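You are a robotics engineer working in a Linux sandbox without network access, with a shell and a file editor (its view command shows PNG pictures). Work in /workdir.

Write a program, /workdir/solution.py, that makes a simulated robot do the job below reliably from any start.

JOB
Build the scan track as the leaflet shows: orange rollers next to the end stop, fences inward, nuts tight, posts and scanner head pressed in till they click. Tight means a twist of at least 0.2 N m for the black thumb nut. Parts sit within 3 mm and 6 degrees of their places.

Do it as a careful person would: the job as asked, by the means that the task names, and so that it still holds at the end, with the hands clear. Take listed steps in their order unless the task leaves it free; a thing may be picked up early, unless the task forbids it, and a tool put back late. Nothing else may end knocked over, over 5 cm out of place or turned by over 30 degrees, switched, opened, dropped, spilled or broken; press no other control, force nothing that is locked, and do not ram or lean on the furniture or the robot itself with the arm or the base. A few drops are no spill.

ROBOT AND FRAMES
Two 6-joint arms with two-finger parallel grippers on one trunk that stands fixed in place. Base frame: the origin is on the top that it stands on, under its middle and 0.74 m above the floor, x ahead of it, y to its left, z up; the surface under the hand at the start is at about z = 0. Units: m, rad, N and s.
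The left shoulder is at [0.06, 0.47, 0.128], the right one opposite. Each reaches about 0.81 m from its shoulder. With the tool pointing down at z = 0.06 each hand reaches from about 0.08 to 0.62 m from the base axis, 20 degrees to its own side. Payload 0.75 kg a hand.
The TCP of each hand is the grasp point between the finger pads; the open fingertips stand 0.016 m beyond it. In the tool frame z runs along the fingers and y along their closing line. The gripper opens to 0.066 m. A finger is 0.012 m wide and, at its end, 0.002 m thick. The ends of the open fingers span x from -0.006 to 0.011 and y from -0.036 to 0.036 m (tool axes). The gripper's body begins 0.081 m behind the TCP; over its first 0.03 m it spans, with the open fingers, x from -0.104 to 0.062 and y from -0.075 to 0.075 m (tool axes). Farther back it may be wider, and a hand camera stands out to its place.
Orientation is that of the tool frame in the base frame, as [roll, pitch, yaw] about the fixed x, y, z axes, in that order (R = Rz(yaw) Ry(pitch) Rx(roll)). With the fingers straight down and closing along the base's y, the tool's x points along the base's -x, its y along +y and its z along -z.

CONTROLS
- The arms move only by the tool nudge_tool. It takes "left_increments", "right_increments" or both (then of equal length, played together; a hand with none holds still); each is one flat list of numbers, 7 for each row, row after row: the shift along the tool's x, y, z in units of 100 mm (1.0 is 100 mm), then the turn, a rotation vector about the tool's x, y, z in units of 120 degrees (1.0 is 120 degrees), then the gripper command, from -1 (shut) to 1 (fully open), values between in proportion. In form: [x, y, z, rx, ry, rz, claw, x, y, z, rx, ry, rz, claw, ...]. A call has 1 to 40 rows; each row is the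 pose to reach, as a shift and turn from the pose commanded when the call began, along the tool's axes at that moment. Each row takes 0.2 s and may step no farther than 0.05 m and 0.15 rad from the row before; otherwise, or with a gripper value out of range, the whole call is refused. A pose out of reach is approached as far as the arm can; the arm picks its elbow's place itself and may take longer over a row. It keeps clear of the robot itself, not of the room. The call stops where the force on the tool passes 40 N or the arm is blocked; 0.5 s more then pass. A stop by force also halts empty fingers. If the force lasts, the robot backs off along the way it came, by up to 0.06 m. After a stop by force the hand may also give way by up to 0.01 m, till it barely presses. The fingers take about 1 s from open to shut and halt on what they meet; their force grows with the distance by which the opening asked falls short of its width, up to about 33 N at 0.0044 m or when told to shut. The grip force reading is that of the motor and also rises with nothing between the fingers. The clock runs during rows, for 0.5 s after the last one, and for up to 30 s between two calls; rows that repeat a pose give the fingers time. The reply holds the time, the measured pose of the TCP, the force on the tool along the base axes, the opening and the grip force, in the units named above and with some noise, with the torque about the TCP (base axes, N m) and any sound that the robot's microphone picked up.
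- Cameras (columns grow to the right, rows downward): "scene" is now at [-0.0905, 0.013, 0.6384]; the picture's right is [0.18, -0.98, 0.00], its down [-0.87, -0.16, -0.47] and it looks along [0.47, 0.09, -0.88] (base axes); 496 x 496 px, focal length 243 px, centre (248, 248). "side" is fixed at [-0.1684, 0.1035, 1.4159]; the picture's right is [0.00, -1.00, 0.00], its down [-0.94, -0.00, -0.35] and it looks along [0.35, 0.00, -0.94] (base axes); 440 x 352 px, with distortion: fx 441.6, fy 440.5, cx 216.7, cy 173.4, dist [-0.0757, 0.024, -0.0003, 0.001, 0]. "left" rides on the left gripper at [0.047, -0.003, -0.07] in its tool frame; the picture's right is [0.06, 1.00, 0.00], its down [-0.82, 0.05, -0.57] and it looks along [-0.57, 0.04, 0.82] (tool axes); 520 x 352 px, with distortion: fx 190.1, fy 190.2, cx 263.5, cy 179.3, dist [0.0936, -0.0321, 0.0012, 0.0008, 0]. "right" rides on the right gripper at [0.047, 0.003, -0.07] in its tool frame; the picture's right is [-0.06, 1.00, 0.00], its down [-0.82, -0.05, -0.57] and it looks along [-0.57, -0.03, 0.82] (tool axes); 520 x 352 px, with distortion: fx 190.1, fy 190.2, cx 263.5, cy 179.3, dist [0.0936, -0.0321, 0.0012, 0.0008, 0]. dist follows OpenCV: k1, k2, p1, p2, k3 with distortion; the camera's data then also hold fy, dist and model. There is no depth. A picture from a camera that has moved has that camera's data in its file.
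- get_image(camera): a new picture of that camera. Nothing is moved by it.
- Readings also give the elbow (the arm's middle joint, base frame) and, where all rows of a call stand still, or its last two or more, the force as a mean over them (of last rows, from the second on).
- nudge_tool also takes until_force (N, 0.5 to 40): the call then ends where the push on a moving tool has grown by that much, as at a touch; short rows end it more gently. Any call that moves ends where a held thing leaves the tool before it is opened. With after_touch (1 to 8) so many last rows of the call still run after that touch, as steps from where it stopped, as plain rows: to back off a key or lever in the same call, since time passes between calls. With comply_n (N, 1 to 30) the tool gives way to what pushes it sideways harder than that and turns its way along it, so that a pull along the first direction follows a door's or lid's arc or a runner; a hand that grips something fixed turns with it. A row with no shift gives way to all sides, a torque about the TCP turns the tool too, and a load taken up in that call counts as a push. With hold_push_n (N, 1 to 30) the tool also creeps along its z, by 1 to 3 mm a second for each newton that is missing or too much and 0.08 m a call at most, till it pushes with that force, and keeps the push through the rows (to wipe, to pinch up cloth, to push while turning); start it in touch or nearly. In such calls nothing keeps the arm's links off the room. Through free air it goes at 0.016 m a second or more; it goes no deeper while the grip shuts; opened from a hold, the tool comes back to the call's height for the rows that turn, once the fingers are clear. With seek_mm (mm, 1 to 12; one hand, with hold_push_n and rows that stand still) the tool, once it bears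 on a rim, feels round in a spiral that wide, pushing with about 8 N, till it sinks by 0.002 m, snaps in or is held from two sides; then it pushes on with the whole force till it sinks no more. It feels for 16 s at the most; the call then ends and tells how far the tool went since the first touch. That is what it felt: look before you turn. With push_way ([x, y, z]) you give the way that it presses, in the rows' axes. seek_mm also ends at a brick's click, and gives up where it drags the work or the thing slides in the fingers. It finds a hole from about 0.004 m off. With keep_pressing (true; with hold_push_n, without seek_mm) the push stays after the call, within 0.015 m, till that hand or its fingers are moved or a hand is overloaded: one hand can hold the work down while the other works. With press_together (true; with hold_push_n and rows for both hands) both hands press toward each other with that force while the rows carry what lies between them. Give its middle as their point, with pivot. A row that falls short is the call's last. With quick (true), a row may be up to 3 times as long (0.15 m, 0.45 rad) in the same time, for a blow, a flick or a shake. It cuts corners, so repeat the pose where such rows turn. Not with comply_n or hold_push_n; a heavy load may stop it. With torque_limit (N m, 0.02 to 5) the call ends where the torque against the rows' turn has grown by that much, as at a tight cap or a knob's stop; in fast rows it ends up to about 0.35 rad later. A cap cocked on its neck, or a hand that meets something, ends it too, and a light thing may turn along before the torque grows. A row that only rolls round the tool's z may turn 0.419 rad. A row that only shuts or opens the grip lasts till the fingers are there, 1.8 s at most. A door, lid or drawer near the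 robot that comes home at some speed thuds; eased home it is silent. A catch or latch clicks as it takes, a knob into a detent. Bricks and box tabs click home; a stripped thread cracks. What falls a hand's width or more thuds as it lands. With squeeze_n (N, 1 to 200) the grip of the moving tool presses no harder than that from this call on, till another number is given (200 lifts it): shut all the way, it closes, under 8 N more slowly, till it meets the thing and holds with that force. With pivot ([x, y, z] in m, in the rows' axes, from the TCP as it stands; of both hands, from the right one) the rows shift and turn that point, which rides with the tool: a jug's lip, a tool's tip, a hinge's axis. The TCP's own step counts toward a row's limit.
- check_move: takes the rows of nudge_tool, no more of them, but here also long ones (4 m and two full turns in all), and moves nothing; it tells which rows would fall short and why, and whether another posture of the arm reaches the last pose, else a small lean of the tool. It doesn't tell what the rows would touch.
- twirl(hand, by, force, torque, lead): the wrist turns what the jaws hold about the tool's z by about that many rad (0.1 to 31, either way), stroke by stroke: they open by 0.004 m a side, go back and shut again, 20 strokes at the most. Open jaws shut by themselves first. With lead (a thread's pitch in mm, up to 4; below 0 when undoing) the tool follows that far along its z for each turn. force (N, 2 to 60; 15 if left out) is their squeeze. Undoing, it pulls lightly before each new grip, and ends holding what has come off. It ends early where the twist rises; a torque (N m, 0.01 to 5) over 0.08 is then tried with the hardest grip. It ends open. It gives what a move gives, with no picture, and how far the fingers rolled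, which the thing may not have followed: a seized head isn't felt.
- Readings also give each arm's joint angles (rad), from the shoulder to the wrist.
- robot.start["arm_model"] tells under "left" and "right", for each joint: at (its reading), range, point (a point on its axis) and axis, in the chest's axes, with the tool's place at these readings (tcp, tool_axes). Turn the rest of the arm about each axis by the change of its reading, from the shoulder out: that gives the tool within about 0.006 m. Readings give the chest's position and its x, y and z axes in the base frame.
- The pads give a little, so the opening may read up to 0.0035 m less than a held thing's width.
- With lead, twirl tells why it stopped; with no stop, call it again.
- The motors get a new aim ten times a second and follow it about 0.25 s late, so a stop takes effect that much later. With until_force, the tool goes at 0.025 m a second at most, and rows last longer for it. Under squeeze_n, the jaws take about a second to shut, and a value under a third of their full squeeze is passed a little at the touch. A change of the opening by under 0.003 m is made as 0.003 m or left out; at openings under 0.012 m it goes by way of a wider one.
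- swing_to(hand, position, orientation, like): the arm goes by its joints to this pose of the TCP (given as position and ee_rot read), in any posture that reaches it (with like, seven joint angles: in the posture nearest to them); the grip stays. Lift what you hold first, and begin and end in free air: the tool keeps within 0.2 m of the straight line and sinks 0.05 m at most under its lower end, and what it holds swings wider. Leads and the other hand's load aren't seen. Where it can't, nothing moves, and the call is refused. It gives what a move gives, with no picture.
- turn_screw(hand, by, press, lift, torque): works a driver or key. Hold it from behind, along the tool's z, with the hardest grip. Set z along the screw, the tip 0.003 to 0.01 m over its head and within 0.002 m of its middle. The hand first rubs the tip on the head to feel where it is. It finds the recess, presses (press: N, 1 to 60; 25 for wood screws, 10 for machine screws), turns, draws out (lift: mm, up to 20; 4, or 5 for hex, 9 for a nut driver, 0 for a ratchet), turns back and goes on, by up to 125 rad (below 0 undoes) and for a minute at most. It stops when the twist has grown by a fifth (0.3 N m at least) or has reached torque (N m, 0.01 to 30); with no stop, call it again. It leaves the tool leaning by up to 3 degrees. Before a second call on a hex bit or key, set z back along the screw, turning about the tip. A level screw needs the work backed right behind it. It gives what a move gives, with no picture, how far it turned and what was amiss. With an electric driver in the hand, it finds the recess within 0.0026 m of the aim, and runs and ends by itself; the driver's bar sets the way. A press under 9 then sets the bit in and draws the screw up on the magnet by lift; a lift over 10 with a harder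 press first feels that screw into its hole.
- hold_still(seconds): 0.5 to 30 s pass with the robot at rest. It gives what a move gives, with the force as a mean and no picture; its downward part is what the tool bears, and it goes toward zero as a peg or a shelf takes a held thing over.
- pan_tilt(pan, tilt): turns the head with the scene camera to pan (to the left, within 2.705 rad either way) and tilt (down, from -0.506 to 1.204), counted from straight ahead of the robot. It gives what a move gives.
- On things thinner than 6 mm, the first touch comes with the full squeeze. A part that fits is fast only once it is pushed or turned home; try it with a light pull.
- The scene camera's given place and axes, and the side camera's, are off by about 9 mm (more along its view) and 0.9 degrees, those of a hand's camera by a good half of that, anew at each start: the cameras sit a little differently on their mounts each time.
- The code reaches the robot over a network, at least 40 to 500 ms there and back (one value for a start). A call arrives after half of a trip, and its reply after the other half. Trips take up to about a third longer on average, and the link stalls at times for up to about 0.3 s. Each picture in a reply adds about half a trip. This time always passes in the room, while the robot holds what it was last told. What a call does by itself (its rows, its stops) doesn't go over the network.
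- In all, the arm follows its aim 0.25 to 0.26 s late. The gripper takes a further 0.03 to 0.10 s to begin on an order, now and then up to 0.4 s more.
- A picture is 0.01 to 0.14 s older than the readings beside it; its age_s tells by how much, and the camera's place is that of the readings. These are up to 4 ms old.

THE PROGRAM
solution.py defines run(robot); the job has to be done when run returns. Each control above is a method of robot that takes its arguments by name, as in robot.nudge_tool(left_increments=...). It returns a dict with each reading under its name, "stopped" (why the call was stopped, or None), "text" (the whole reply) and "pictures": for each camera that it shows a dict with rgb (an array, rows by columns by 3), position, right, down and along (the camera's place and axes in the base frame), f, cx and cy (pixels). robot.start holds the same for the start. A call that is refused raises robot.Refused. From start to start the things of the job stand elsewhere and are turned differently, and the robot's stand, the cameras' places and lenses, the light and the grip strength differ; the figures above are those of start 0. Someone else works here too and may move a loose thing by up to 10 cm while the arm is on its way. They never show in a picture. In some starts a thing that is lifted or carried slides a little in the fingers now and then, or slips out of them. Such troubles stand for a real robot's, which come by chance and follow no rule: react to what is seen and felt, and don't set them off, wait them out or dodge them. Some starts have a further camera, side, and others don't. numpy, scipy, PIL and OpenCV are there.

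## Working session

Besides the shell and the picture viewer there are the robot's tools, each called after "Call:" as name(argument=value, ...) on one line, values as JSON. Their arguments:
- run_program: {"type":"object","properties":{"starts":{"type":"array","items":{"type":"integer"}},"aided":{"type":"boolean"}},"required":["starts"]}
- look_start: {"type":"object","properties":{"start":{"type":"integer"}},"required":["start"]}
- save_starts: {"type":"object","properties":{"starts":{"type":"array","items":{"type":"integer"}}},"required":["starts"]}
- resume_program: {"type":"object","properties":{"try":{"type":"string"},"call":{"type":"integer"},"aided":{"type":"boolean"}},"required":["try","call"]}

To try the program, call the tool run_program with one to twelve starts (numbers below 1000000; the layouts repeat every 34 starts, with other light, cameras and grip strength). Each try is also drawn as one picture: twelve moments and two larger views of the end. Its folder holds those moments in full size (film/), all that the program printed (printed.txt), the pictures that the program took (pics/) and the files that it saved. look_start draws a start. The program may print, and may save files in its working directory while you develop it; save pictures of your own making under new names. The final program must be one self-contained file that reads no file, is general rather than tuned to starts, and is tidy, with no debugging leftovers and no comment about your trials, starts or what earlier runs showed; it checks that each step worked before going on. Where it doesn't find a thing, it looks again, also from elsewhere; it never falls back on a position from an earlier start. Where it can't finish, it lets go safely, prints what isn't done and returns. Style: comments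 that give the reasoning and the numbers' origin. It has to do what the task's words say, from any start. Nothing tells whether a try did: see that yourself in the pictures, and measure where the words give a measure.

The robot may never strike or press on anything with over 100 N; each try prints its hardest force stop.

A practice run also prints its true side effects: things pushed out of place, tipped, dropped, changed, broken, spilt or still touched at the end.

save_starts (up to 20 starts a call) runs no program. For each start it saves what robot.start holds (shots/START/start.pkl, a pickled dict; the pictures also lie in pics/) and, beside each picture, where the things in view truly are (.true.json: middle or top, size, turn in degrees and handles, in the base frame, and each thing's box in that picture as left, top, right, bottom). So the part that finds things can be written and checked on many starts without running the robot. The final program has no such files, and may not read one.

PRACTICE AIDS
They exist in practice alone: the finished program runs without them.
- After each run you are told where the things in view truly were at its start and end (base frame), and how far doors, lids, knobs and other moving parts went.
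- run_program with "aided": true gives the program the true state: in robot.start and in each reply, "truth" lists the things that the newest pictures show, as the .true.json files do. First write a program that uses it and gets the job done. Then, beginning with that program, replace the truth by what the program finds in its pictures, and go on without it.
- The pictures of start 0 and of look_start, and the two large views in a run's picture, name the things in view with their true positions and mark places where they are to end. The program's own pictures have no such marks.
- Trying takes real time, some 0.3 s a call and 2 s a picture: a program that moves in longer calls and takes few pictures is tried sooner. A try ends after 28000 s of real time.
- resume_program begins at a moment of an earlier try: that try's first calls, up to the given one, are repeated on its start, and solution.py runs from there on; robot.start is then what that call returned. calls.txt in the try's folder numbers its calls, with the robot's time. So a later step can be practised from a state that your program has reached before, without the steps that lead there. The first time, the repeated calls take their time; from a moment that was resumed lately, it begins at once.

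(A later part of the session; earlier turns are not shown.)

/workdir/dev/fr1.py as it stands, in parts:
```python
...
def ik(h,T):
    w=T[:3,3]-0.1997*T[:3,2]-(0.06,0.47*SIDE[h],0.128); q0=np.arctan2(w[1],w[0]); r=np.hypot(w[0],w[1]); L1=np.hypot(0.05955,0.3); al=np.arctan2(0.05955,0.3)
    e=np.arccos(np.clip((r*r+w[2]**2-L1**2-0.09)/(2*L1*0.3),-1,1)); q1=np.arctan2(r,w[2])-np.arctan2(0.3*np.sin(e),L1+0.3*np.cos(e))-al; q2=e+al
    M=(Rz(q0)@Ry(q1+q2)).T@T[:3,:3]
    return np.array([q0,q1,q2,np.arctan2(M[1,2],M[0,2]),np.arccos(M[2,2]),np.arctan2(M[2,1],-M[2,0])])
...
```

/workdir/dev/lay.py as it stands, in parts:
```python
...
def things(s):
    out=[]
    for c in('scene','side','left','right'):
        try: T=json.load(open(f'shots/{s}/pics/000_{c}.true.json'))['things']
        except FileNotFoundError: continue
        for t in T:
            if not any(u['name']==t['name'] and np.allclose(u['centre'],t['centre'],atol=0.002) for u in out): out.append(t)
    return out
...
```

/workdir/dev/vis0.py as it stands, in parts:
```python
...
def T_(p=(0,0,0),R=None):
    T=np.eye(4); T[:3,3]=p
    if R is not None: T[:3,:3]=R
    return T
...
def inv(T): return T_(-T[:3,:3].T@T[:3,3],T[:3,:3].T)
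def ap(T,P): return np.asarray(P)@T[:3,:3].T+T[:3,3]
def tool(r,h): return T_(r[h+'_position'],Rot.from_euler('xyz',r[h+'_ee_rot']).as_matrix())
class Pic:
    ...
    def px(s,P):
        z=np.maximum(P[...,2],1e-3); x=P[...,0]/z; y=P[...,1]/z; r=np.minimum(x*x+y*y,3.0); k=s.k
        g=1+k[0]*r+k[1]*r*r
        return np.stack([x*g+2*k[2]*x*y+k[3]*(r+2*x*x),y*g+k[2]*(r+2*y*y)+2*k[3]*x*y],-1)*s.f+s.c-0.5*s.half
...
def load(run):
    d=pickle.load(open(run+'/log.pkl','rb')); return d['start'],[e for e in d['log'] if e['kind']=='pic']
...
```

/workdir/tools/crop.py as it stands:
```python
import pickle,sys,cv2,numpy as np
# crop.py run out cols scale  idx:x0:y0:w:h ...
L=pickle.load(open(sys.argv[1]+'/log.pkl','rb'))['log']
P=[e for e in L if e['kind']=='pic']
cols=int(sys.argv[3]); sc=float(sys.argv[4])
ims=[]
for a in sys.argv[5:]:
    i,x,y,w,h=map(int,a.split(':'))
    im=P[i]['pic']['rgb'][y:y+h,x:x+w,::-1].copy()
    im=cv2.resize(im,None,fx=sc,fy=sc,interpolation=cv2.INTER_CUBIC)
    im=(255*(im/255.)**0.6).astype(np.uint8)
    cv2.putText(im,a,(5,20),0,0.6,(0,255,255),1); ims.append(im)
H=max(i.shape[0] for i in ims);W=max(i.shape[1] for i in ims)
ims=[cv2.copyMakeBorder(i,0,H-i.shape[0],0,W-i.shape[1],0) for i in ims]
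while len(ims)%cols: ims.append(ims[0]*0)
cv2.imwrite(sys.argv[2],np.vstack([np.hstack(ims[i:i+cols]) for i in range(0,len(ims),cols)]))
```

Call:
run_program(starts=[0])

```text
start 0: the program ran to its end; ended at 91 s after 89 calls; force stops 0; side effects: none; picture: runs/008_start0/film.png
truly, at the start (base frame, m): track frame middle [0.235, 0.196, 0.03], turned -180.0 degrees; steel roller middle [0.278, 0.44, 0.024], turned 180.0 degrees; steel roller middle [0.368, 0.44, 0.024], turned 0.0 degrees; steel roller middle [0.416, 0.44, 0.024], turned 180.0 degrees; steel roller middle [0.506, 0.44, 0.024], turned 0.0 degrees; steel roller middle [0.554, 0.44, 0.024], turned 180.0 degrees; brake roller middle [0.322, 0.44, 0.024], turned 0.0 degrees; brake roller middle [0.46, 0.44, 0.024], turned 0.0 degrees; end stop middle [0.573, -0.184, 0.033], turned -1.0 degrees; guide rail middle [0.469, 0.107, 0.015], turned -86.0 degrees; guide rail middle [0.529, 0.113, 0.015], turned -88.0 degrees; arch beam middle [0.406, -0.198, 0.008], turned -84.0 degrees; black thumb nut middle [0.207, -0.054, 0.007], turned -62.0 degrees; black thumb nut middle [0.205, -0.135, 0.007], turned 141.0 degrees; black thumb nut middle [0.348, -0.028, 0.007], turned 139.0 degrees; black thumb nut middle [0.267, -0.176, 0.007], turned 81.0 degrees
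truly, at the end (base frame, m): track frame middle [0.235, 0.196, 0.03], turned -180.0 degrees; steel roller middle [0.278, 0.44, 0.024], turned 180.0 degrees; steel roller middle [0.368, 0.44, 0.024], turned 0.0 degrees; steel roller middle [0.416, 0.44, 0.024], turned 180.0 degrees; steel roller middle [0.506, 0.44, 0.024], turned 0.0 degrees; steel roller middle [0.554, 0.44, 0.024], turned 180.0 degrees; brake roller middle [0.322, 0.44, 0.024], turned 0.0 degrees; brake roller middle [0.46, 0.44, 0.024], turned 0.0 degrees; end stop middle [0.573, -0.184, 0.033], turned -1.0 degrees; guide rail middle [0.469, 0.107, 0.015], turned -86.0 degrees; guide rail middle [0.529, 0.113, 0.015], turned -88.0 degrees; arch beam middle [0.406, -0.198, 0.008], turned -84.0 degrees; black thumb nut middle [0.207, -0.054, 0.007], turned -62.0 degrees; black thumb nut middle [0.205, -0.135, 0.007], turned 141.0 degrees; black thumb nut middle [0.348, -0.028, 0.007], turned 139.0 degrees; black thumb nut middle [0.267, -0.176, 0.007], turned 81.0 degrees
  1.45  0.07  0.19  0.04] [0.1, 0.5, -1.3]
[-0.6 -0.6  0.6  0.   0.   0. ] [-0.57  0.97  1.19  0.12  0.18  0.02] [-0.9, -0.2, -2.1]
[-0.6 -0.6  0.4  0.   0.   0. ] [-0.57  0.97  1.13  0.1   0.19  0.02] [1.2, 1.0, -0.9]
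[-0.6 -0.6  0.2  0.   0.   0. ] [-0.6   0.87  0.77  0.12  0.29 -0.06] [-1.7, -0.7, -2.2]
[-0.6 -0.6  0.   0.   0.   0. ] [-0.61  0.9   0.77  0.16 -0.05 -0.02] [1.2, 1.1, -0.9]
[-0.6 -0.6 -0.2  0.   0.   0. ] [-0.62  0.85  0.81  0.16 -0.04 -0.02] [-0.4, -0.6, -0.9]
[-0.6 -0.6 -0.4  0.   0.   0. ] [-0.62  0.88  0.7   0.16  0.04 -0.02] [-1.0, -0.3, -1.3]
[-0.6 -0.6 -0.6  0.   0.   0. ] [-0.62  0.81  0.02  0.08  0.28 -0.02] [-0.1, -1.0, -0.7]
joint 4
[-0.6 -0.6 -0.6  0.   0.2  0. ] [-0.62  0.84 -0.08  0.12  0.03 -0.02] [2.6, 3.3, 0.8]
[-0.6 -0.6 -0.6  0.   0.4  0. ] [-0.62  0.84 -0.08  0.12  0.03 -0.02] [2.4, 3.3, 0.4]
[-0.6 -0.6 -0.6  0.   0.6  0. ] [-0.63  0.82 -0.03  0.12  0.9  -0.04] [-2.1, -1.9, -1.9]
[-0.6 -0.6 -0.6  0.   0.8  0. ] [-0.63  0.78 -0.    0.11  0.86 -0.03] [0.7, 0.4, -1.4]
[-0.6 -0.6 -0.6  0.   1.   0. ] [-0.63  0.78 -0.04  0.11  0.89 -0.03] [0.7, 0.5, -1.0]
[-0.6 -0.6 -0.6  0.   1.2  0. ] [-0.63  0.75 -0.01  0.11  0.9  -0.03] [2.1, 2.4, 0.1]
[-0.6 -0.6 -0.6  0.   1.4  0. ] [-0.64  0.76 -0.04  0.11  0.9  -0.04] [3.7, 4.4, 1.5]
[-0.6 -0.6 -0.6  0.   1.6  0. ] [-0.66  0.71  0.03  0.26  1.26 -0.05] [1.9, 2.0, 0.4]
[-0.6 -0.6 -0.6  0.   1.8  0. ] [-0.67  0.69  0.06  0.26  1.25 -0.06] [1.9, 2.7, 0.1]
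[-0.6 -0.6 -0.6  0.   1.6  0. ] [-0.67  0.68  0.07  0.26  1.26 -0.07] [2.2, 2.3, -0.5]
[-0.6 -0.6 -0.6  0.   1.4  0. ] [-0.66  0.75 -0.05  0.24  1.44 -0.06] [0.5, 1.1, -0.9]
[-0.6 -0.6 -0.6  0.   1.2  0. ] [-0.65  0.66  0.06  0.21  1.3  -0.05] [-1.7, -0.6, -1.3]
[-0.6 -0.6 -0.6  0.   1.   0. ] [-0.62  0.72 -0.09 -0.03  1.15 -0.04] [1.8, 1.7, 0.9]
[-0.6 -0.6 -0.6  0.   0.8  0. ] [-0.65  0.6   0.05  0.19  0.85 -0.05] [1.0, 1.3, -0.1]
[-0.6 -0.6 -0.6  0.   0.6  0. ] [-0.66  0.61  0.    0.19  0.88 -0.06] [-1.8, -2.7, -1.3]
[-0.6 -0.6 -0.6  0.   0.4  0. ] [-0.63  0.64 -0.02  0.15  0.29 -0.08] [0.3, 0.8, 0.5]
[-0.6 -0.6 -0.6  0.   0.2  0. ] [-0.63  0.6   0.01  0.15  0.3  -0.08] [-0.1, 0.4, -0.7]
[-0.6 -0.6 -0.6  0.   0.   0. ] [-0.67  0.6  -0.16 -0.07  0.11 -0.07] [1.6, 0.7, 0.2]
[-0.6 -0.6 -0.6  0.  -0.2  0. ] [-0.66  0.62 -0.21 -0.07  0.14 -0.06] [0.0, -0.3, -0.9]
[-0.6 -0.6 -0.6  0.  -0.4  0. ] [-0.63  0.64 -0.28  0.16 -0.11 -0.03] [-0.5, -0.5, -0.8]
[-0.6 -0.6 -0.6  0.  -0.6  0. ] [-0.62  0.59 -0.22  0.13 -0.23 -0.02] [-1.2, -1.1, -1.0]
```

```bash
cd /workdir && cat runs/008_start0/printed.txt | cut -c1-200
```

```text
swing t 1.4 lag [-0.16 -1.76 -0.22 -0.02  0.02 -0.29] dp [ 0.2 -1.9 15.3] F [4.0, 4.3, 0.8] [-0.04, 0.01, -0.02] None
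[0. 0. 0. 0. 0. 0.] [ 0.16  1.73  0.31  0.02 -0.08  0.24] [3.8, 4.7, 1.0]
[0. 0. 0. 0. 0. 0.] [ 0.17  1.69  0.36  0.02 -0.1   0.24] [4.0, 4.2, 2.1]
[0. 0. 0. 0. 0. 0.] [ 0.16  1.68  0.37  0.02 -0.09  0.23] [3.8, 4.4, 0.7]
[0. 0. 0. 0. 0. 0.] [ 0.11  1.62  0.43  0.13 -0.13  0.19] [2.8, 4.2, 0.6]
joint 0
[0.2 0.  0.  0.  0.  0. ] [ 0.12  1.53  0.55  0.1  -0.27  0.2 ] [0.8, 2.0, 0.2]
[0.4 0.  0.  0.  0.  0. ] [0.13 1.6  0.43 0.05 0.04 0.21] [1.6, 1.0, 0.4]
[0.6 0.  0.  0.  0.  0. ] [0.28 1.61 0.44 0.05 0.02 0.24] [1.4, 2.2, -0.3]
[0.8 0.  0.  0.  0.  0. ] [0.5  1.55 0.45 0.08 0.17 0.17] [1.3, 2.0, -0.7]
[1. 0. 0. 0. 0. 0.] [0.72 1.51 0.5  0.22 0.01 0.22] [1.7, 1.5, -0.1]
[1.2 0.  0.  0.  0.  0. ] [0.73 1.46 0.55 0.22 0.01 0.23] [1.5, 0.6, -2.0]
[1.4 0.  0.  0.  0.  0. ] [1.09 1.54 0.37 0.19 0.23 0.08] [-0.3, 0.2, -1.0]
[1.6 0.  0.  0.  0.  0. ] [1.26 1.52 0.4  0.19 0.22 0.07] [-0.3, -0.8, -0.6]
[1.8 0.  0.  0.  0.  0. ] [1.46 1.48 0.41 0.19 0.26 0.05] [1.6, 1.1, -0.2]
[1.6 0.  0.  0.  0.  0. ] [1.47 1.47 0.41 0.19 0.27 0.06] [0.0, 0.5, -0.1]
[1.4 0.  0.  0.  0.  0. ] [1.48 1.38 0.52 0.16 0.13 0.07] [-0.1, 0.4, -1.4]
[1.2 0.  0.  0.  0.  0. ] [ 1.46  1.4   0.47  0.16  0.22 -0.18] [-0.1, -0.5, 0.2]
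[1. 0. 0. 0. 0. 0.] [ 1.4   1.44  0.38  0.15  0.45 -0.13] [-1.2, -1.6, -0.9]
[0.8 0.  0.  0.  0.  0. ] [ 1.16  1.35  0.48  0.12 -0.15 -0.19] [0.7, 1.6, 0.4]
[0.6 0.  0.  0.  0.  0. ] [ 0.99  1.41  0.36  0.15  0.03 -0.13] [3.8, 3.7, 1.6]
[0.4 0.  0.  0.  0.  0. ] [ 0.79  1.36  0.45  0.15 -0.02 -0.16] [2.1, 2.7, 0.7]
[0.2 0.  0.  0.  0.  0. ] [ 0.58  1.36  0.48  0.15 -0.04 -0.14] [2.3, 2.6, 1.7]
[0. 0. 0. 0. 0. 0.] [ 0.42  1.36  0.46  0.12 -0.13 -0.13] [1.9, 3.8, 1.8]
[-0.2  0.   0.   0.   0.   0. ] [ 0.17  1.34  0.48  0.19 -0.1  -0.15] [1.0, 2.9, 0.0]
[-0.4  0.   0.   0.   0.   0. ] [-0.09  1.41  0.4   0.13 -0.06 -0.12] [2.8, 3.0, 1.0]
[-0.6  0.   0.   0.   0.   0. ] [-0.33  1.42  0.34  0.13 -0.02 -0.13] [2.8, 2.9, 1.8]
joint 1
[-0.6  0.2  0.   0.   0.   0. ] [-0.31  1.42  0.66  0.13 -0.34 -0.12] [3.8, 3.9, 2.0]
[-0.6  0.4  0.   0.   0.   0. ] [-0.33  1.38  0.72  0.12  0.06 -0.2 ] [-1.7, -1.5, -1.0]
[-0.6  0.6  0.   0.   0.   0. ] [-0.34  1.39  0.7   0.12  0.07 -0.21] [-0.5, -0.9, -1.1]
[-0.6  0.8  0.   0.   0.   0. ] [-0.34  1.35  0.77  0.14 -0.38 -0.04] [0.2, 0.4, 0.8]
[-0.6  1.   0.   0.   0.   0. ] [-0.4   1.43  0.76  0.18 -0.04 -0.09] [-2.7, -1.7, -0.5]
[-0.6  1.2  0.   0.   0.   0. ] [-0.42  1.39  0.81  0.15 -0.4  -0.11] [0.4, 1.2, 0.9]
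[-0.6  1.4  0.   0.   0.   0. ] [-0.43  1.39  0.91  0.17 -0.62 -0.18] [-0.3, 0.0, 1.5]
[-0.6  1.6  0.   0.   0.   0. ] [-0.42  1.79  0.8   0.08 -0.42  0.06] [-1.8, -1.6, -0.5]
[-0.6  1.8  0.   0.   0.   0. ] [-0.43  2.06  0.89 -0.04 -0.33  0.04] [-1.8, -1.8, -0.1]
[-0.6  1.6  0.   0.   0.   0. ] [-0.44  2.07  0.9   0.04 -0.07  0.14] [-3.2, -3.4, -1.1]
[-0.6  1.4  0.   0.   0.   0. ] [-0.45  2.08  0.81  0.16  0.03  0.07] [-4.1, -1.9, -2.8]
[-0.6  1.2  0.   0.   0.   0. ] [-0.42  2.11  0.72  0.12 -0.07  0.16] [0.3, 0.2, -0.1]
[-0.6  1.   0.   0.   0.   0. ] [-0.43  2.12  0.68  0.12 -0.05  0.15] [-2.2, -1.0, 0.0]
[-0.6  0.8  0.   0.   0.   0. ] [-0.45  2.1   0.69  0.15  0.08  0.13] [-1.6, -1.1, -1.4]
[-0.6  0.6  0.   0.   0.   0. ] [-0.47  2.08  0.67  0.18 -0.18  0.12] [3.2, 3.5, 0.2]
[-0.6  0.4  0.   0.   0.   0. ] [-0.52  2.13  0.57  0.2  -0.08  0.07] [0.6, 1.3, -1.2]
[-0.6  0.2  0.   0.   0.   0. ] [-0.48  2.02  0.69  0.12  0.05  0.1 ] [-0.5, 0.1, -1.3]
[-0.6  0.   0.   0.   0.   0. ] [-0.53  1.88  0.45  0.07  0.02  0.05] [0.2, 1.9, -1.0]
[-0.6 -0.2  0.   0.   0.   0. ] [-0.48  1.69  0.58 -0.05 -0.12  0.1 ] [1.5, 2.5, -1.5]
[-0.6 -0.4  0.   0.   0.   0. ] [-0.55  1.61  0.46  0.05 -0.    0.04] [1.6, 2.7, -0.9]
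[-0.6 -0.6  0.   0.   0.   0. ] [-0.51  1.48  0.53  0.01  0.36  0.07] [0.7, 0.6, -1.7]
joint 2
[-0.6 -0.6  0.2  0.   0.   0. ] [-0.5   1.45  0.44 -0.03  0.32  0.09] [2.8, 3.0, -0.1]
[-0.6 -0.6  0.4  0.   0.   0. ] [-0.53  1.2   0.55 -0.03  0.04  0.06] [4.2, 4.7, 1.8]
[-0.6 -0.6  0.6  0.   0.   0. ] [-0.54  1.2   0.55  0.02  0.2   0.04] [1.0, 2.4, 0.3]
[-0.6 -0.6  0.8  0.   0.   0. ] [-0.54  1.2   0.77  0.05  0.1   0.05] [3.0, 4.9, 2.3]
[-0.6 -0.6  1.   0.   0.   0. ] [-0.49  1.14  0.92 -0.06  0.04  0.09] [2.8, 3.7, 1.7]
[-0.6 -0.6  1.2  0.   0.   0. ] [-0.55  1.07  1.15  0.15  0.23 -0.02] [0.3, 0.3, -0.7]
[-0.6 -0.6  1.4  0.   0.   0. ] [-0.55  1.07  1.13  0.15  0.25 -0.02] [3.1, 4.4, 0.8]
[-0.6 -0.6  1.6  0.   0.   0. ] [-0.53  1.17  1.4   0.1   0.13 -0.  ] [3.5, 3.5, 0.8]
[-0.6 -0.6  1.8  0.   0.   0. ] [-0.55  1.06  1.96  0.11 -0.26  0.04] [3.3, 5.1, 1.7]
[-0.6 -0.6  1.6  0.   0.   0. ] [-0.53  1.    2.04  0.06 -0.03  0.04] [1.1, 1.2, -1.7]
[-0.6 -0.6  1.4  0.   0.   0. ] [-0.59  0.99  1.98  0.16  0.19 -0.01] [-0.5, 0.7, -0.8]
[-0.6 -0.6  1.2  0.   0.   0. ] [-0.57  1.01  1.91  0.08  0.14  0.  ] [0.3, -0.4, -1.4]
[-0.6 -0.6  1.   0.   0.   0. ] [-0.54  0.95  1.49  0.08  0.2   0.04] [0.8, 0.9, -0.9]
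[-0.6 -0.6  0.8  0.   0.   0. ] [-0.55  0.96  1.45  0.07  0.19  0.04] [0.1, 0.5, -1.3]
[-0.6 -0.6  0.6  0.   0.   0. ] [-0.57  0.97  1.19  0.12  0.18  0.02] [-0.9, -0.2, -2.1]
[-0.6 -0.6  0.4  0.   0.   0. ] [-0.57  0.97  1.13  0.1   0.19  0.02] [1.2, 1.0, -0.9]
[-0.6 -0.6  0.2  0.   0.   0. ] [-0.6   0.87  0.77  0.12  0.29 -0.06] [-1.7, -0.7, -2.2]
[-0.6 -0.6  0.   0.   0.   0. ] [-0.61  0.9   0.77  0.16 -0.05 -0.02] [1.2, 1.1, -0.9]
[-0.6 -0.6 -0.2  0.   0.   0. ] [-0.62  0.85  0.81  0.16 -0.04 -0.02] [-0.4, -0.6, -0.9]
[-0.6 -0.6 -0.4  0.   0.   0. ] [-0.62  0.88  0.7   0.16  0.04 -0.02] [-1.0, -0.3, -1.3]
[-0.6 -0.6 -0.6  0.   0.   0. ] [-0.62  0.81  0.02  0.08  0.28 -0.02] [-0.1, -1.0, -0.7]
joint 4
[-0.6 -0.6 -0.6  0.   0.2  0. ] [-0.62  0.84 -0.08  0.12  0.03 -0.02] [2.6, 3.3, 0.8]
[-0.6 -0.6 -0.6  0.   0.4  0. ] [-0.62  0.84 -0.08  0.12  0.03 -0.02] [2.4, 3.3, 0.4]
[-0.6 -0.6 -0.6  0.   0.6  0. ] [-0.63  0.82 -0.03  0.12  0.9  -0.04] [-2.1, -1.9, -1.9]
[-0.6 -0.6 -0.6  0.   0.8  0. ] [-0.63  0.78 -0.    0.11  0.86 -0.03] [0.7, 0.4, -1.4]
[-0.6 -0.6 -0.6  0.   1.   0. ] [-0.63  0.78 -0.04  0.11  0.89 -0.03] [0.7, 0.5, -1.0]
[-0.6 -0.6 -0.6  0.   1.2  0. ] [-0.63  0.75 -0.01  0.11  0.9  -0.03] [2.1, 2.4, 0.1]
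[-0.6 -0.6 -0.6  0.   1.4  0. ] [-0.64  0.76 -0.04  0.11  0.9  -0.04] [3.7, 4.4, 1.5]
[-0.6 -0.6 -0.6  0.   1.6  0. ] [-0.66  0.71  0.03  0.26  1.26 -0.05] [1.9, 2.0, 0.4]
[-0.6 -0.6 -0.6  0.   1.8  0. ] [-0.67  0.69  0.06  0.26  1.25 -0.06] [1.9, 2.7, 0.1]
[-0.6 -0.6 -0.6  0.   1.6  0. ] [-0.67  0.68  0.07  0.26  1.26 -0.07] [2.2, 2.3, -0.5]
[-0.6 -0.6 -0.6  0.   1.4  0. ] [-0.66  0.75 -0.05  0.24  1.44 -0.06] [0.5, 1.1, -0.9]
[-0.6 -0.6 -0.6  0.   1.2  0. ] [-0.65  0.66  0.06  0.21  1.3  -0.05] [-1.7, -0.6, -1.3]
[-0.6 -0.6 -0.6  0.   1.   0. ] [-0.62  0.72 -0.09 -0.03  1.15 -0.04] [1.8, 1.7, 0.9]
[-0.6 -0.6 -0.6  0.   0.8  0. ] [-0.65  0.6   0.05  0.19  0.85 -0.05] [1.0, 1.3, -0.1]
[-0.6 -0.6 -0.6  0.   0.6  0. ] [-0.66  0.61  0.    0.19  0.88 -0.06] [-1.8, -2.7, -1.3]
[-0.6 -0.6 -0.6  0.   0.4  0. ] [-0.63  0.64 -0.02  0.15  0.29 -0.08] [0.3, 0.8, 0.5]
[-0.6 -0.6 -0.6  0.   0.2  0. ] [-0.63  0.6   0.01  0.15  0.3  -0.08] [-0.1, 0.4, -0.7]
[-0.6 -0.6 -0.6  0.   0.   0. ] [-0.67  0.6  -0.16 -0.07  0.11 -0.07] [1.6, 0.7, 0.2]
[-0.6 -0.6 -0.6  0.  -0.2  0. ] [-0.66  0.62 -0.21 -0.07  0.14 -0.06] [0.0, -0.3, -0.9]
[-0.6 -0.6 -0.6  0.  -0.4  0. ] [-0.63  0.64 -0.28  0.16 -0.11 -0.03] [-0.5, -0.5, -0.8]
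[-0.6 -0.6 -0.6  0.  -0.6  0. ] [-0.62  0.59 -0.22  0.13 -0.23 -0.02] [-1.2, -1.1, -1.0]
```

```bash
cd /workdir && cat > dev/fr3.py <<'E'
from fr1 import *
h='right'
L=[e for e in pickle.load(open('runs/008_start0/log.pkl','rb'))['log'] if e['kind']=='move']
F=np.array([np.r_[e['r'].get(h+'_mean force',e['r'][h+'_contact_force']),e['r'][h+'_torque']] for e in L]); F2=np.array([np.r_[e['r'][h+'_contact_force'],e['r'][h+'_torque']] for e in L])
Q=np.array([ik(h,tool(e['r'],h)) for e in L]); 
def test(name,f):
    A=np.array([ik(h,f(*e['cmd'])) for e in L])-Q; X=np.c_[np.degrees(A),np.ones(len(A))]
    x=np.linalg.lstsq(X,F2,rcond=None)[0]; print(name,np.std(X@x-F2,0)); return x
print(np.std(F2,0))
x=test('exact',lambda p,R:T_(p,R)); print(x)
for dp in(1e-6,5e-4,1e-3,2e-3):
  for dr in(1e-6,0.005,0.01,np.radians(0.5),np.radians(1)):
    test('p%g e%.4f'%(dp,dr),lambda p,R:T_(np.round(p/dp)*dp,Rot.from_euler('xyz',np.round(Rot.from_matrix(R).as_euler('xyz')/dr)*dr).as_matrix()))
E=np.array([np.r_[(tool(e['r'],h)[:3,3]-e['cmd'][0])*1e3,np.degrees(Rot.from_matrix(tool(e['r'],h)[:3,:3]@e['cmd'][1].T).as_rotvec())] for e in L])
c,s=np.cos(0.862),np.sin(0.862); M=np.array([[c,s,0],[-s,c,0],[0,0,1]])
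print(np.c_[E[:,:3]@M.T,E[:,3:]@M.T][:26])
E
python dev/fr3.py
```

```text
[1.83 1.98 1.13 0.04 0.04 0.03]
exact [1.   0.88 0.72 0.04 0.03 0.03]
[[ 0.02 -1.24 -1.06  0.04 -0.03 -0.01]
 [-2.48 -2.76  0.14 -0.   -0.01  0.02]
 [ 3.4   4.01  2.99 -0.02  0.03  0.02]
 [ 2.3   0.83  1.44 -0.07  0.06  0.04]
 [ 5.48  6.42  3.15 -0.03  0.04  0.  ]
 [ 1.38  0.28  0.92  0.01  0.05  0.12]
 [-0.52 -0.44  1.67 -0.02  0.01  0.03]]
p1e-06 e0.0000 [1.   0.88 0.72 0.04 0.03 0.03]
p1e-06 e0.0050 [0.98 0.85 0.7  0.04 0.03 0.03]
p1e-06 e0.0100 [1.03 0.91 0.73 0.04 0.03 0.03]
p1e-06 e0.0087 [1.01 0.9  0.72 0.04 0.03 0.03]
p1e-06 e0.0175 [0.95 0.86 0.7  0.04 0.03 0.03]
p0.0005 e0.0000 [1.02 0.91 0.72 0.04 0.03 0.03]
p0.0005 e0.0050 [1.   0.88 0.71 0.04 0.03 0.03]
p0.0005 e0.0100 [1.05 0.95 0.74 0.04 0.03 0.03]
p0.0005 e0.0087 [1.02 0.93 0.73 0.04 0.03 0.03]
p0.0005 e0.0175 [0.98 0.9  0.72 0.04 0.03 0.03]
p0.001 e0.0000 [1.04 0.91 0.72 0.04 0.03 0.03]
p0.001 e0.0050 [1.03 0.87 0.7  0.04 0.03 0.03]
p0.001 e0.0100 [1.06 0.97 0.74 0.04 0.03 0.03]
p0.001 e0.0087 [1.06 0.95 0.73 0.04 0.03 0.03]
p0.001 e0.0175 [1.   0.91 0.71 0.04 0.03 0.03]
p0.002 e0.0000 [1.14 1.09 0.79 0.04 0.03 0.03]
p0.002 e0.0050 [1.12 1.04 0.76 0.04 0.03 0.03]
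p0.002 e0.0100 [1.19 1.14 0.82 0.04 0.03 0.03]
p0.002 e0.0087 [1.16 1.12 0.8  0.04 0.03 0.03]
p0.002 e0.0175 [1.09 1.06 0.77 0.04 0.03 0.03]
[[  1.31   1.39 -15.3    0.02   1.95  -0.13]
 [  1.17   1.4  -15.5    0.02   1.95  -0.07]
 [  1.03   1.41 -15.5    0.02   1.95  -0.07]
 [  0.95   1.35 -15.4    0.02   1.95  -0.07]
 [  0.81   1.36 -15.3    0.13   1.92  -0.07]
 [  0.82  -0.25 -15.2    0.09   1.81  -0.27]
 [  0.25  -1.96 -15.1    0.04   2.06  -0.47]
 [  0.29  -2.37 -15.2    0.03   2.06  -0.56]
 [ -0.33  -2.15 -14.8    0.05   2.18  -0.47]
 [  0.01  -1.52 -14.7    0.18   2.02  -0.5 ]
 [ -0.17  -3.04 -14.6    0.18   2.02  -0.7 ]
 [ -0.27  -1.87 -14.3    0.14   2.15  -0.38]
 [ -0.34  -2.12 -14.3    0.13   2.15  -0.41]
 [ -0.52  -2.08 -14.     0.12   2.15  -0.38]
 [ -0.63  -0.4  -13.9    0.13   2.15  -0.18]
 [ -0.68   1.21 -13.8    0.1    2.04   0.02]
 [ -0.8    2.61 -13.7    0.12   2.09   0.44]
 [ -1.3    3.69 -13.5    0.11   2.27   0.53]
 [  0.37   3.33 -13.4    0.09   1.69   0.56]
 [  0.25   3.67 -13.2    0.12   1.8    0.53]
 [  0.04   3.66 -13.3    0.13   1.8    0.56]
 [  0.05   3.56 -13.4    0.14   1.8    0.53]
 [  0.43   3.8  -13.3    0.11   1.69   0.55]
 [  0.23   3.65 -13.3    0.19   1.73   0.52]
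 [  0.49   2.97 -13.4    0.14   1.74   0.44]
 [  0.57   2.66 -13.2    0.15   1.74   0.41]]
```

```bash
cd /workdir
cat > dev/col.py <<'E'
from vis0 import *
from lay import things
np.set_printoptions(suppress=True,linewidth=200,precision=2)
S={}
for s in range(34):
    st=pickle.load(open(f'shots/{s}/start.pkl','rb')); T=things(s)
    for c in('scene',):
        p=Pic(st['pictures'][c]); im=p.rgb.astype(float)+4
        def at(P):
            uv=np.round(p.px(ap(inv(p.T),P))).astype(int); ok=(uv>=0).all(1)&(uv<[p.w,p.h]).all(1); return uv[ok]
        X,Y=np.meshgrid(np.linspace(0.05,0.55,40),np.linspace(-0.35,0.35,40)); uv=at(np.c_[X.ravel(),Y.ravel(),0*X.ravel()]); v=im[uv[:,1],uv[:,0]]
        v=v[v.sum(1)>np.percentile(v.sum(1),50)]; g=np.median(v,0); S.setdefault('grey',[]).append(g)
        L=np.log(im/g); f=np.dstack([L[...,0]-L[...,1],L[...,2]-L[...,1],L.mean(2)])
        S.setdefault('table sd',[]).append(np.std(np.log(v/g)@np.array([[1,0,1/3],[-1,-1,1/3],[0,1,1/3]]),0))
        for t in json.load(open(f'shots/{s}/pics/000_{c}.true.json'))['things'] if (json:=__import__('json')) else []:
            l,tp,r,b=t['box']; q=f[max(tp-1,0):b+2,max(l-1,0):r+2].reshape(-1,3); n=t['name']
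            key={'track frame':-q[:,0],'guide rail':-q[:,1],'end stop':q[:,0]+0.5*q[:,1],'brake roller':q[:,0]-q[:,1],'arch beam':-q[:,2],'black thumb nut':-q[:,2]}.get(n)
            if key is None: continue
            k=np.argsort(-key); k=k[len(k)//20:len(k)//5]; S.setdefault(n,[]).append(np.median(q[k],0))
for k,v in S.items(): print(k,len(v),*np.percentile(v,[2,15,50,85,98],axis=0))
E
python dev/col.py; python - <<'E'
import sys; sys.path.insert(0,'dev')
from vis0 import *
np.set_printoptions(suppress=True,linewidth=200,precision=2)
st,P=load('runs/005_start0')
for i,pts in((5,dict(table=(260,40),wood=(230,108),wood2=(150,110),floor=(232,170),orange=(318,160),steel=(262,160),steel2=(250,160),blue=(200,280),blue2=(180,330),yel=(292,300))),(34,dict(table=(100,60),wood=(280,20),wood2=(380,10),white=(310,30),white2=(300,65),green=(312,72),red=(280,100),post=(245,80),paper=(420,140))),(25,dict(table=(100,60),nut=(255,118),nut2=(262,142),beam=(250,262),finger=(60,180)))):
    im=P[i]['pic']['rgb'].astype(float)+4; g=None
    for k,(x,y) in pts.items():
        v=im[y-1:y+2,x-1:x+2].mean((0,1)); g=v if g is None else g; L=np.log(v/g); print(i,k,v.round(),np.array([L[0]-L[1],L[2]-L[1],L.mean()]))
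E
```

```text
5 table [108. 111. 113.] [0. 0. 0.]
5 wood [100.  80.  59.] [ 0.25 -0.32 -0.35]
5 wood2 [87. 69. 52.] [ 0.26 -0.3  -0.49]
5 floor [27. 22. 19.] [ 0.21 -0.19 -1.6 ]
5 orange [164.  77.  26.] [ 0.79 -1.09 -0.47]
5 steel [108. 111. 115.] [-0.    0.02  0.  ]
5 steel2 [77. 80. 82.] [-0.01  0.01 -0.33]
5 blue [47. 56. 62.] [-0.13  0.09 -0.71]
5 blue2 [18. 33. 46.] [-0.59  0.31 -1.3 ]
5 yel [154. 126.  36.] [ 0.24 -1.26 -0.22]
34 table [101. 107. 113.] [0. 0. 0.]
34 wood [69. 56. 43.] [ 0.26 -0.33 -0.67]
34 wood2 [51. 43. 32.] [ 0.23 -0.35 -0.95]
34 white [ 98. 102. 102.] [ 0.01 -0.05 -0.06]
34 white2 [150. 154. 151.] [ 0.03 -0.08  0.35]
34 green [ 46. 106.  56.] [-0.77 -0.69 -0.49]
34 red [90. 28. 27.] [ 1.22 -0.09 -0.96]
34 post [ 92.  98. 103.] [-0.01  0.   -0.09]
34 paper [154. 156. 154.] [ 0.04 -0.07  0.37]
25 table [88. 94. 99.] [0. 0. 0.]
25 nut [25. 27. 29.] [ 0.    0.03 -1.24]
25 nut2 [28. 30. 31.] [ 0.02 -0.01 -1.15]
25 beam [30. 31. 33.] [ 0.03  0.02 -1.09]
25 finger [ 94.  99. 104.] [0.02 0.   0.06]Traceback (most recent call last):
  File "/workdir/dev/col.py", line 16, in <module>
    l,tp,r,b=t['box']; q=f[max(tp-1,0):b+2,max(l-1,0):r+2].reshape(-1,3); n=t['name']
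             ~^^^^^^^
KeyError: 'box'
```

```bash
cd /workdir && sed -i "s/^            l,tp,r,b=t\['box'\]/            if 'box' not in t: continue\n            l,tp,r,b=t['box']/" dev/col.py && python dev/col.py
```

```text
grey 34 [87.62 92.66 92.  ] [98.   97.42 97.85] [105.5 107.5 111. ] [126.15 125.05 127.53] [150.4  149.02 149.08]
table sd 34 [0.02 0.03 0.07] [0.02 0.04 0.1 ] [0.04 0.11 0.14] [0.1  0.17 0.19] [0.14 0.2  0.23]
track frame 34 [-0.52  0.23 -1.19] [-0.5   0.24 -1.09] [-0.46  0.25 -0.92] [-0.44  0.26 -0.7 ] [-0.39  0.27 -0.56]
brake roller 68 [ 0.76 -1.15 -2.38] [ 0.77 -1.09 -1.91] [ 0.81 -1.   -1.26] [ 0.85 -0.92 -0.96] [ 0.96 -0.85 -0.83]
end stop 33 [ 0.41 -0.16 -1.58] [ 0.91 -0.13 -1.35] [ 1.11 -0.1  -1.2 ] [ 1.25 -0.07 -1.06] [ 1.32 -0.03 -0.88]
guide rail 68 [ 0.2  -2.3  -1.47] [ 0.24 -2.06 -1.2 ] [ 0.26 -1.82 -1.01] [ 0.28 -1.55 -0.8 ] [ 0.31 -1.32 -0.65]
arch beam 34 [-0.05 -0.07 -1.79] [-0.03 -0.03 -1.53] [ 0.   -0.01 -1.33] [ 0.03  0.02 -1.22] [ 0.05  0.04 -1.15]
black thumb nut 136 [-0.11 -0.07 -1.87] [-0.04 -0.02 -1.63] [-0.01  0.01 -1.38] [ 0.02  0.04 -1.16] [ 0.05  0.1  -0.98]
```

```bash
cd /workdir && python - <<'E'
import pickle,numpy as np
np.set_printoptions(suppress=True,linewidth=200,precision=2)
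for s in range(34):
    st=pickle.load(open(f'shots/{s}/start.pkl','rb'))
    print(s,np.array(st['left_position']),np.array(st['left_joint angles']),np.array(st['right_position']),np.array(st['right_joint angles']),st['head pan, tilt'],np.array(st['pictures']['scene']['position']))
print(st['arm_model']['left'])
E
python tools/crop.py runs/005_start0 view/a.png 3 5 13:50:100:110:70 5:220:85:110:70 34:215:110:110:70
```

```text
0 [0.34 0.24 0.27] [0.68 0.03 0.   1.39 0.   1.74 0.68] [ 0.28 -0.04  0.27] [1.09 0.57 0.   0.59 0.   2.   1.08] [0.185, 1.077] [-0.09  0.01  0.64]
1 [0.39 0.41 0.27] [ 0.19 -0.06  0.    1.49  0.    1.73  0.19] [ 0.29 -0.01  0.22] [1.11 0.7  0.   0.52 0.   1.95 1.1 ] [0.354, 1.009] [-0.09  0.03  0.64]
2 [0.4  0.47 0.25] [ 0.   -0.07  0.    1.58  0.    1.64 -0.01] [ 0.34 -0.33  0.25] [ 0.47 -0.14  0.    1.65  0.    1.66  0.47] [-0.208, 0.991] [-0.08 -0.02  0.64]
3 [0.33 0.11 0.24] [0.92 0.36 0.   1.02 0.   1.78 0.91] [ 0.3  -0.18  0.29] [0.87 0.11 0.   1.22 0.   1.83 0.87] [0.003, 1.14] [-0.09  0.    0.63]
4 [0.34 0.11 0.22] [0.92 0.37 0.   1.08 0.   1.71 0.92] [ 0.35 -0.23  0.22] [0.7  0.08 0.   1.49 0.   1.6  0.69] [-0.108, 0.845] [-0.07 -0.01  0.65]
5 [0.35 0.06 0.24] [0.96 0.63 0.   0.58 0.   1.96 0.95] [ 0.32 -0.15  0.22] [0.89 0.2  0.   1.33 0.   1.64 0.88] [0.016, 0.997] [-0.08  0.    0.64]
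6 [0.34 0.08 0.22] [0.94 0.49 0.   0.89 0.   1.78 0.94] [ 0.32 -0.16  0.28] [0.89 0.2  0.   1.15 0.   1.81 0.88] [-0.058, 1.018] [-0.08 -0.    0.64]
7 [0.35 0.07 0.22] [0.95 0.56 0.   0.78 0.   1.83 0.95] [ 0.35 -0.29  0.25] [ 0.55 -0.04  0.    1.53  0.    1.66  0.54] [-0.038, 0.97] [-0.08 -0.    0.65]
8 [0.39 0.47 0.2 ] [ 0.   -0.07  0.    1.74 -0.    1.49 -0.01] [ 0.25 -0.34  0.35] [ 0.61 -0.33  0.    1.49 -0.    1.99  0.61] [-0.178, 1.035] [-0.09 -0.01  0.64]
9 [0.35 0.04 0.22] [0.98 0.79 0.   0.36 0.   2.02 0.97] [ 0.36 -0.32  0.23] [ 0.45 -0.07  0.    1.66  0.    1.57  0.45] [-0.106, 1.091] [-0.09 -0.01  0.64]
10 [0.36 0.21 0.22] [ 0.71  0.13  0.    1.42 -0.    1.61  0.71] [ 0.34 -0.09  0.22] [0.93 0.41 0.   1.01 0.   1.74 0.92] [0.19, 1.115] [-0.09  0.01  0.64]
11 [0.33 0.12 0.25] [0.91 0.34 0.   1.05 0.   1.78 0.91] [ 0.33 -0.14  0.22] [0.9  0.25 0.   1.26 0.   1.66 0.89] [0.024, 1.075] [-0.09  0.    0.64]
12 [0.35 0.04 0.22] [0.98 0.76 0.   0.42 0.   1.99 0.97] [ 0.32 -0.26  0.25] [ 0.66 -0.07  0.    1.58  0.    1.65  0.66] [-0.093, 1.145] [-0.1  -0.01  0.63]
13 [0.34 0.11 0.26] [0.92 0.39 0.   0.92 0.   1.86 0.91] [ 0.32 -0.16  0.28] [0.88 0.18 0.   1.18 0.   1.8  0.87] [0.127, 1.098] [-0.09  0.01  0.64]
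14 [0.35 0.06 0.22] [0.96 0.61 0.   0.68 0.   1.87 0.95] [ 0.38 -0.33  0.22] [ 0.42 -0.01  0.    1.59  0.    1.58  0.42] [-0.18, 0.949] [-0.08 -0.01  0.65]
15 [0.35 0.05 0.22] [0.97 0.64 0.   0.64 0.   1.89 0.96] [ 0.3  -0.19  0.27] [0.87 0.07 0.   1.37 0.   1.73 0.86] [-0.131, 0.885] [-0.08 -0.01  0.65]
16 [0.41 0.29 0.22] [0.48 0.13 0.   1.43 0.   1.61 0.48] [ 0.28 -0.06  0.27] [1.08 0.48 0.   0.74 0.   1.94 1.07] [0.176, 1.087] [-0.09  0.01  0.64]
17 [0.35 0.07 0.24] [0.95 0.57 0.   0.68 0.   1.92 0.94] [ 0.35 -0.22  0.23] [0.7  0.09 0.   1.47 0.   1.6  0.69] [0.089, 1.084] [-0.09  0.01  0.64]
18 [0.29 0.02 0.22] [1.1  0.62 0.   0.67 0.   1.88 1.1 ] [ 0.34 -0.33  0.26] [ 0.46 -0.15  0.    1.64  0.    1.66  0.45] [-0.155, 0.853] [-0.07 -0.01  0.66]
19 [0.32 0.27 0.31] [ 0.65 -0.07  0.    1.4   0.    1.84  0.65] [ 0.29 -0.    0.22] [1.11 0.73 0.   0.47 0.   1.97 1.11] [0.318, 1.044] [-0.09  0.02  0.64]
20 [0.28 0.07 0.27] [1.07 0.44 0.   0.81 0.   1.92 1.06] [ 0.42 -0.29  0.22] [ 0.47  0.14  0.    1.4  -0.    1.62  0.46] [-0.122, 0.871] [-0.08 -0.01  0.65]
21 [0.34 0.08 0.22] [0.94 0.47 0.   0.93 0.   1.77 0.93] [ 0.35 -0.22  0.22] [0.7  0.1  0.   1.46 0.   1.6  0.7 ] [-0.08, 0.951] [-0.08 -0.01  0.65]
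22 [0.35 0.04 0.22] [0.98 0.73 0.   0.46 0.   1.97 0.97] [ 0.34 -0.24  0.26] [0.69 0.05 0.   1.4  0.   1.71 0.68] [-0.059, 1.002] [-0.08 -0.    0.64]
23 [0.4  0.6  0.22] [-0.37  0.03  0.    1.57 -0.    1.57 -0.37] [ 0.34 -0.34  0.31] [ 0.45 -0.12  0.    1.44  0.    1.85  0.44] [-0.12, 0.904] [-0.08 -0.01  0.65]
24 [0.3  0.19 0.3 ] [0.87 0.09 0.   1.22 0.   1.85 0.86] [ 0.34 -0.1   0.25] [0.93 0.4  0.   0.95 0.   1.81 0.92] [0.14, 0.92] [-0.08  0.01  0.65]
25 [0.31 0.17 0.25] [0.87 0.13 0.   1.34 0.   1.7  0.87] [ 0.33 -0.13  0.25] [0.91 0.29 0.   1.11 0.   1.76 0.9 ] [0.171, 1.077] [-0.09  0.01  0.64]
26 [0.34 0.1  0.22] [0.92 0.38 0.   1.07 0.   1.72 0.92] [ 0.31 -0.18  0.29] [0.87 0.13 0.   1.19 0.   1.84 0.87] [-0.014, 1.061] [-0.09 -0.    0.64]
27 [0.39 0.62 0.21] [-0.43  0.03  0.    1.58 -0.    1.56 -0.43] [ 0.27 -0.23  0.31] [ 0.85 -0.09  0.    1.39 -0.    1.86  0.85] [-0.161, 1.025] [-0.09 -0.01  0.64]
28 [0.39 0.47 0.2 ] [-0.01 -0.07  0.    1.74  0.    1.49 -0.01] [ 0.26 -0.33  0.34] [ 0.61 -0.3   0.    1.49  0.    1.97  0.61] [-0.171, 0.965] [-0.08 -0.01  0.65]
29 [0.33 0.12 0.22] [0.91 0.32 0.   1.16 0.   1.69 0.91] [ 0.33 -0.14  0.26] [0.9  0.27 0.   1.11 0.   1.79 0.89] [0.089, 0.958] [-0.08  0.01  0.65]
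30 [0.34 0.1  0.22] [0.93 0.41 0.   1.02 0.   1.74 0.92] [ 0.31 -0.18  0.26] [0.87 0.1  0.   1.33 0.   1.74 0.87] [0.024, 1.004] [-0.08  0.    0.64]
31 [0.34 0.09 0.22] [0.93 0.43 0.   0.98 0.   1.75 0.93] [ 0.32 -0.15  0.22] [0.89 0.19 0.   1.34 0.   1.63 0.88] [0.072, 0.853] [-0.07  0.01  0.66]
32 [0.35 0.06 0.22] [0.96 0.58 0.   0.74 0.   1.84 0.95] [ 0.31 -0.28  0.26] [ 0.65 -0.14  0.    1.61  0.    1.69  0.64] [-0.122, 0.822] [-0.07 -0.01  0.66]
33 [0.36 0.21 0.22] [0.71 0.16 0.   1.39 0.   1.62 0.71] [ 0.32 -0.14  0.22] [0.9  0.23 0.   1.28 0.   1.65 0.89] [0.084, 1.007] [-0.08  0.01  0.64]
{'at': [0.71436, 0.15743, 0.0, 1.38736, 0.00087, 1.62001, 0.7114], 'range': [[-3.05433, 3.05433], [-1.81514, 1.22173], [0.0, 0.0], [0.03491, 3.10669], [-3.05433, 3.05433], [-1.8326, 2.19911], [-3.05433, 3.05433]], 'point': [[0.06, 0.47, -0.048], [0.06, 0.47, 0.0], [0.06, 0.47, 0.0], [0.14, 0.4007, 0.287], [0.291, 0.2697, 0.2922], [0.3665, 0.2042, 0.2948], [0.3646, 0.2057, 0.1901]], 'axis': [[0.0, 0.0, -1.0], [0.6552, 0.7555, 0.0], [0.0, 0.0, 0.0], [0.6552, 0.7555, 0.0], [-0.7552, 0.655, -0.0261], [0.6552, 0.7554, -0.0008], [0.018, -0.0145, 0.9997]], 'slides': [False, False, False, False, False, False, False], 'tcp': [0.363, 0.2071, 0.0951], 'tool_axes': [[-0.9998, 0.0021, 0.0172], [0.0024, 0.9999, 0.0145], [-0.0172, 0.0145, -0.9997]]}
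```

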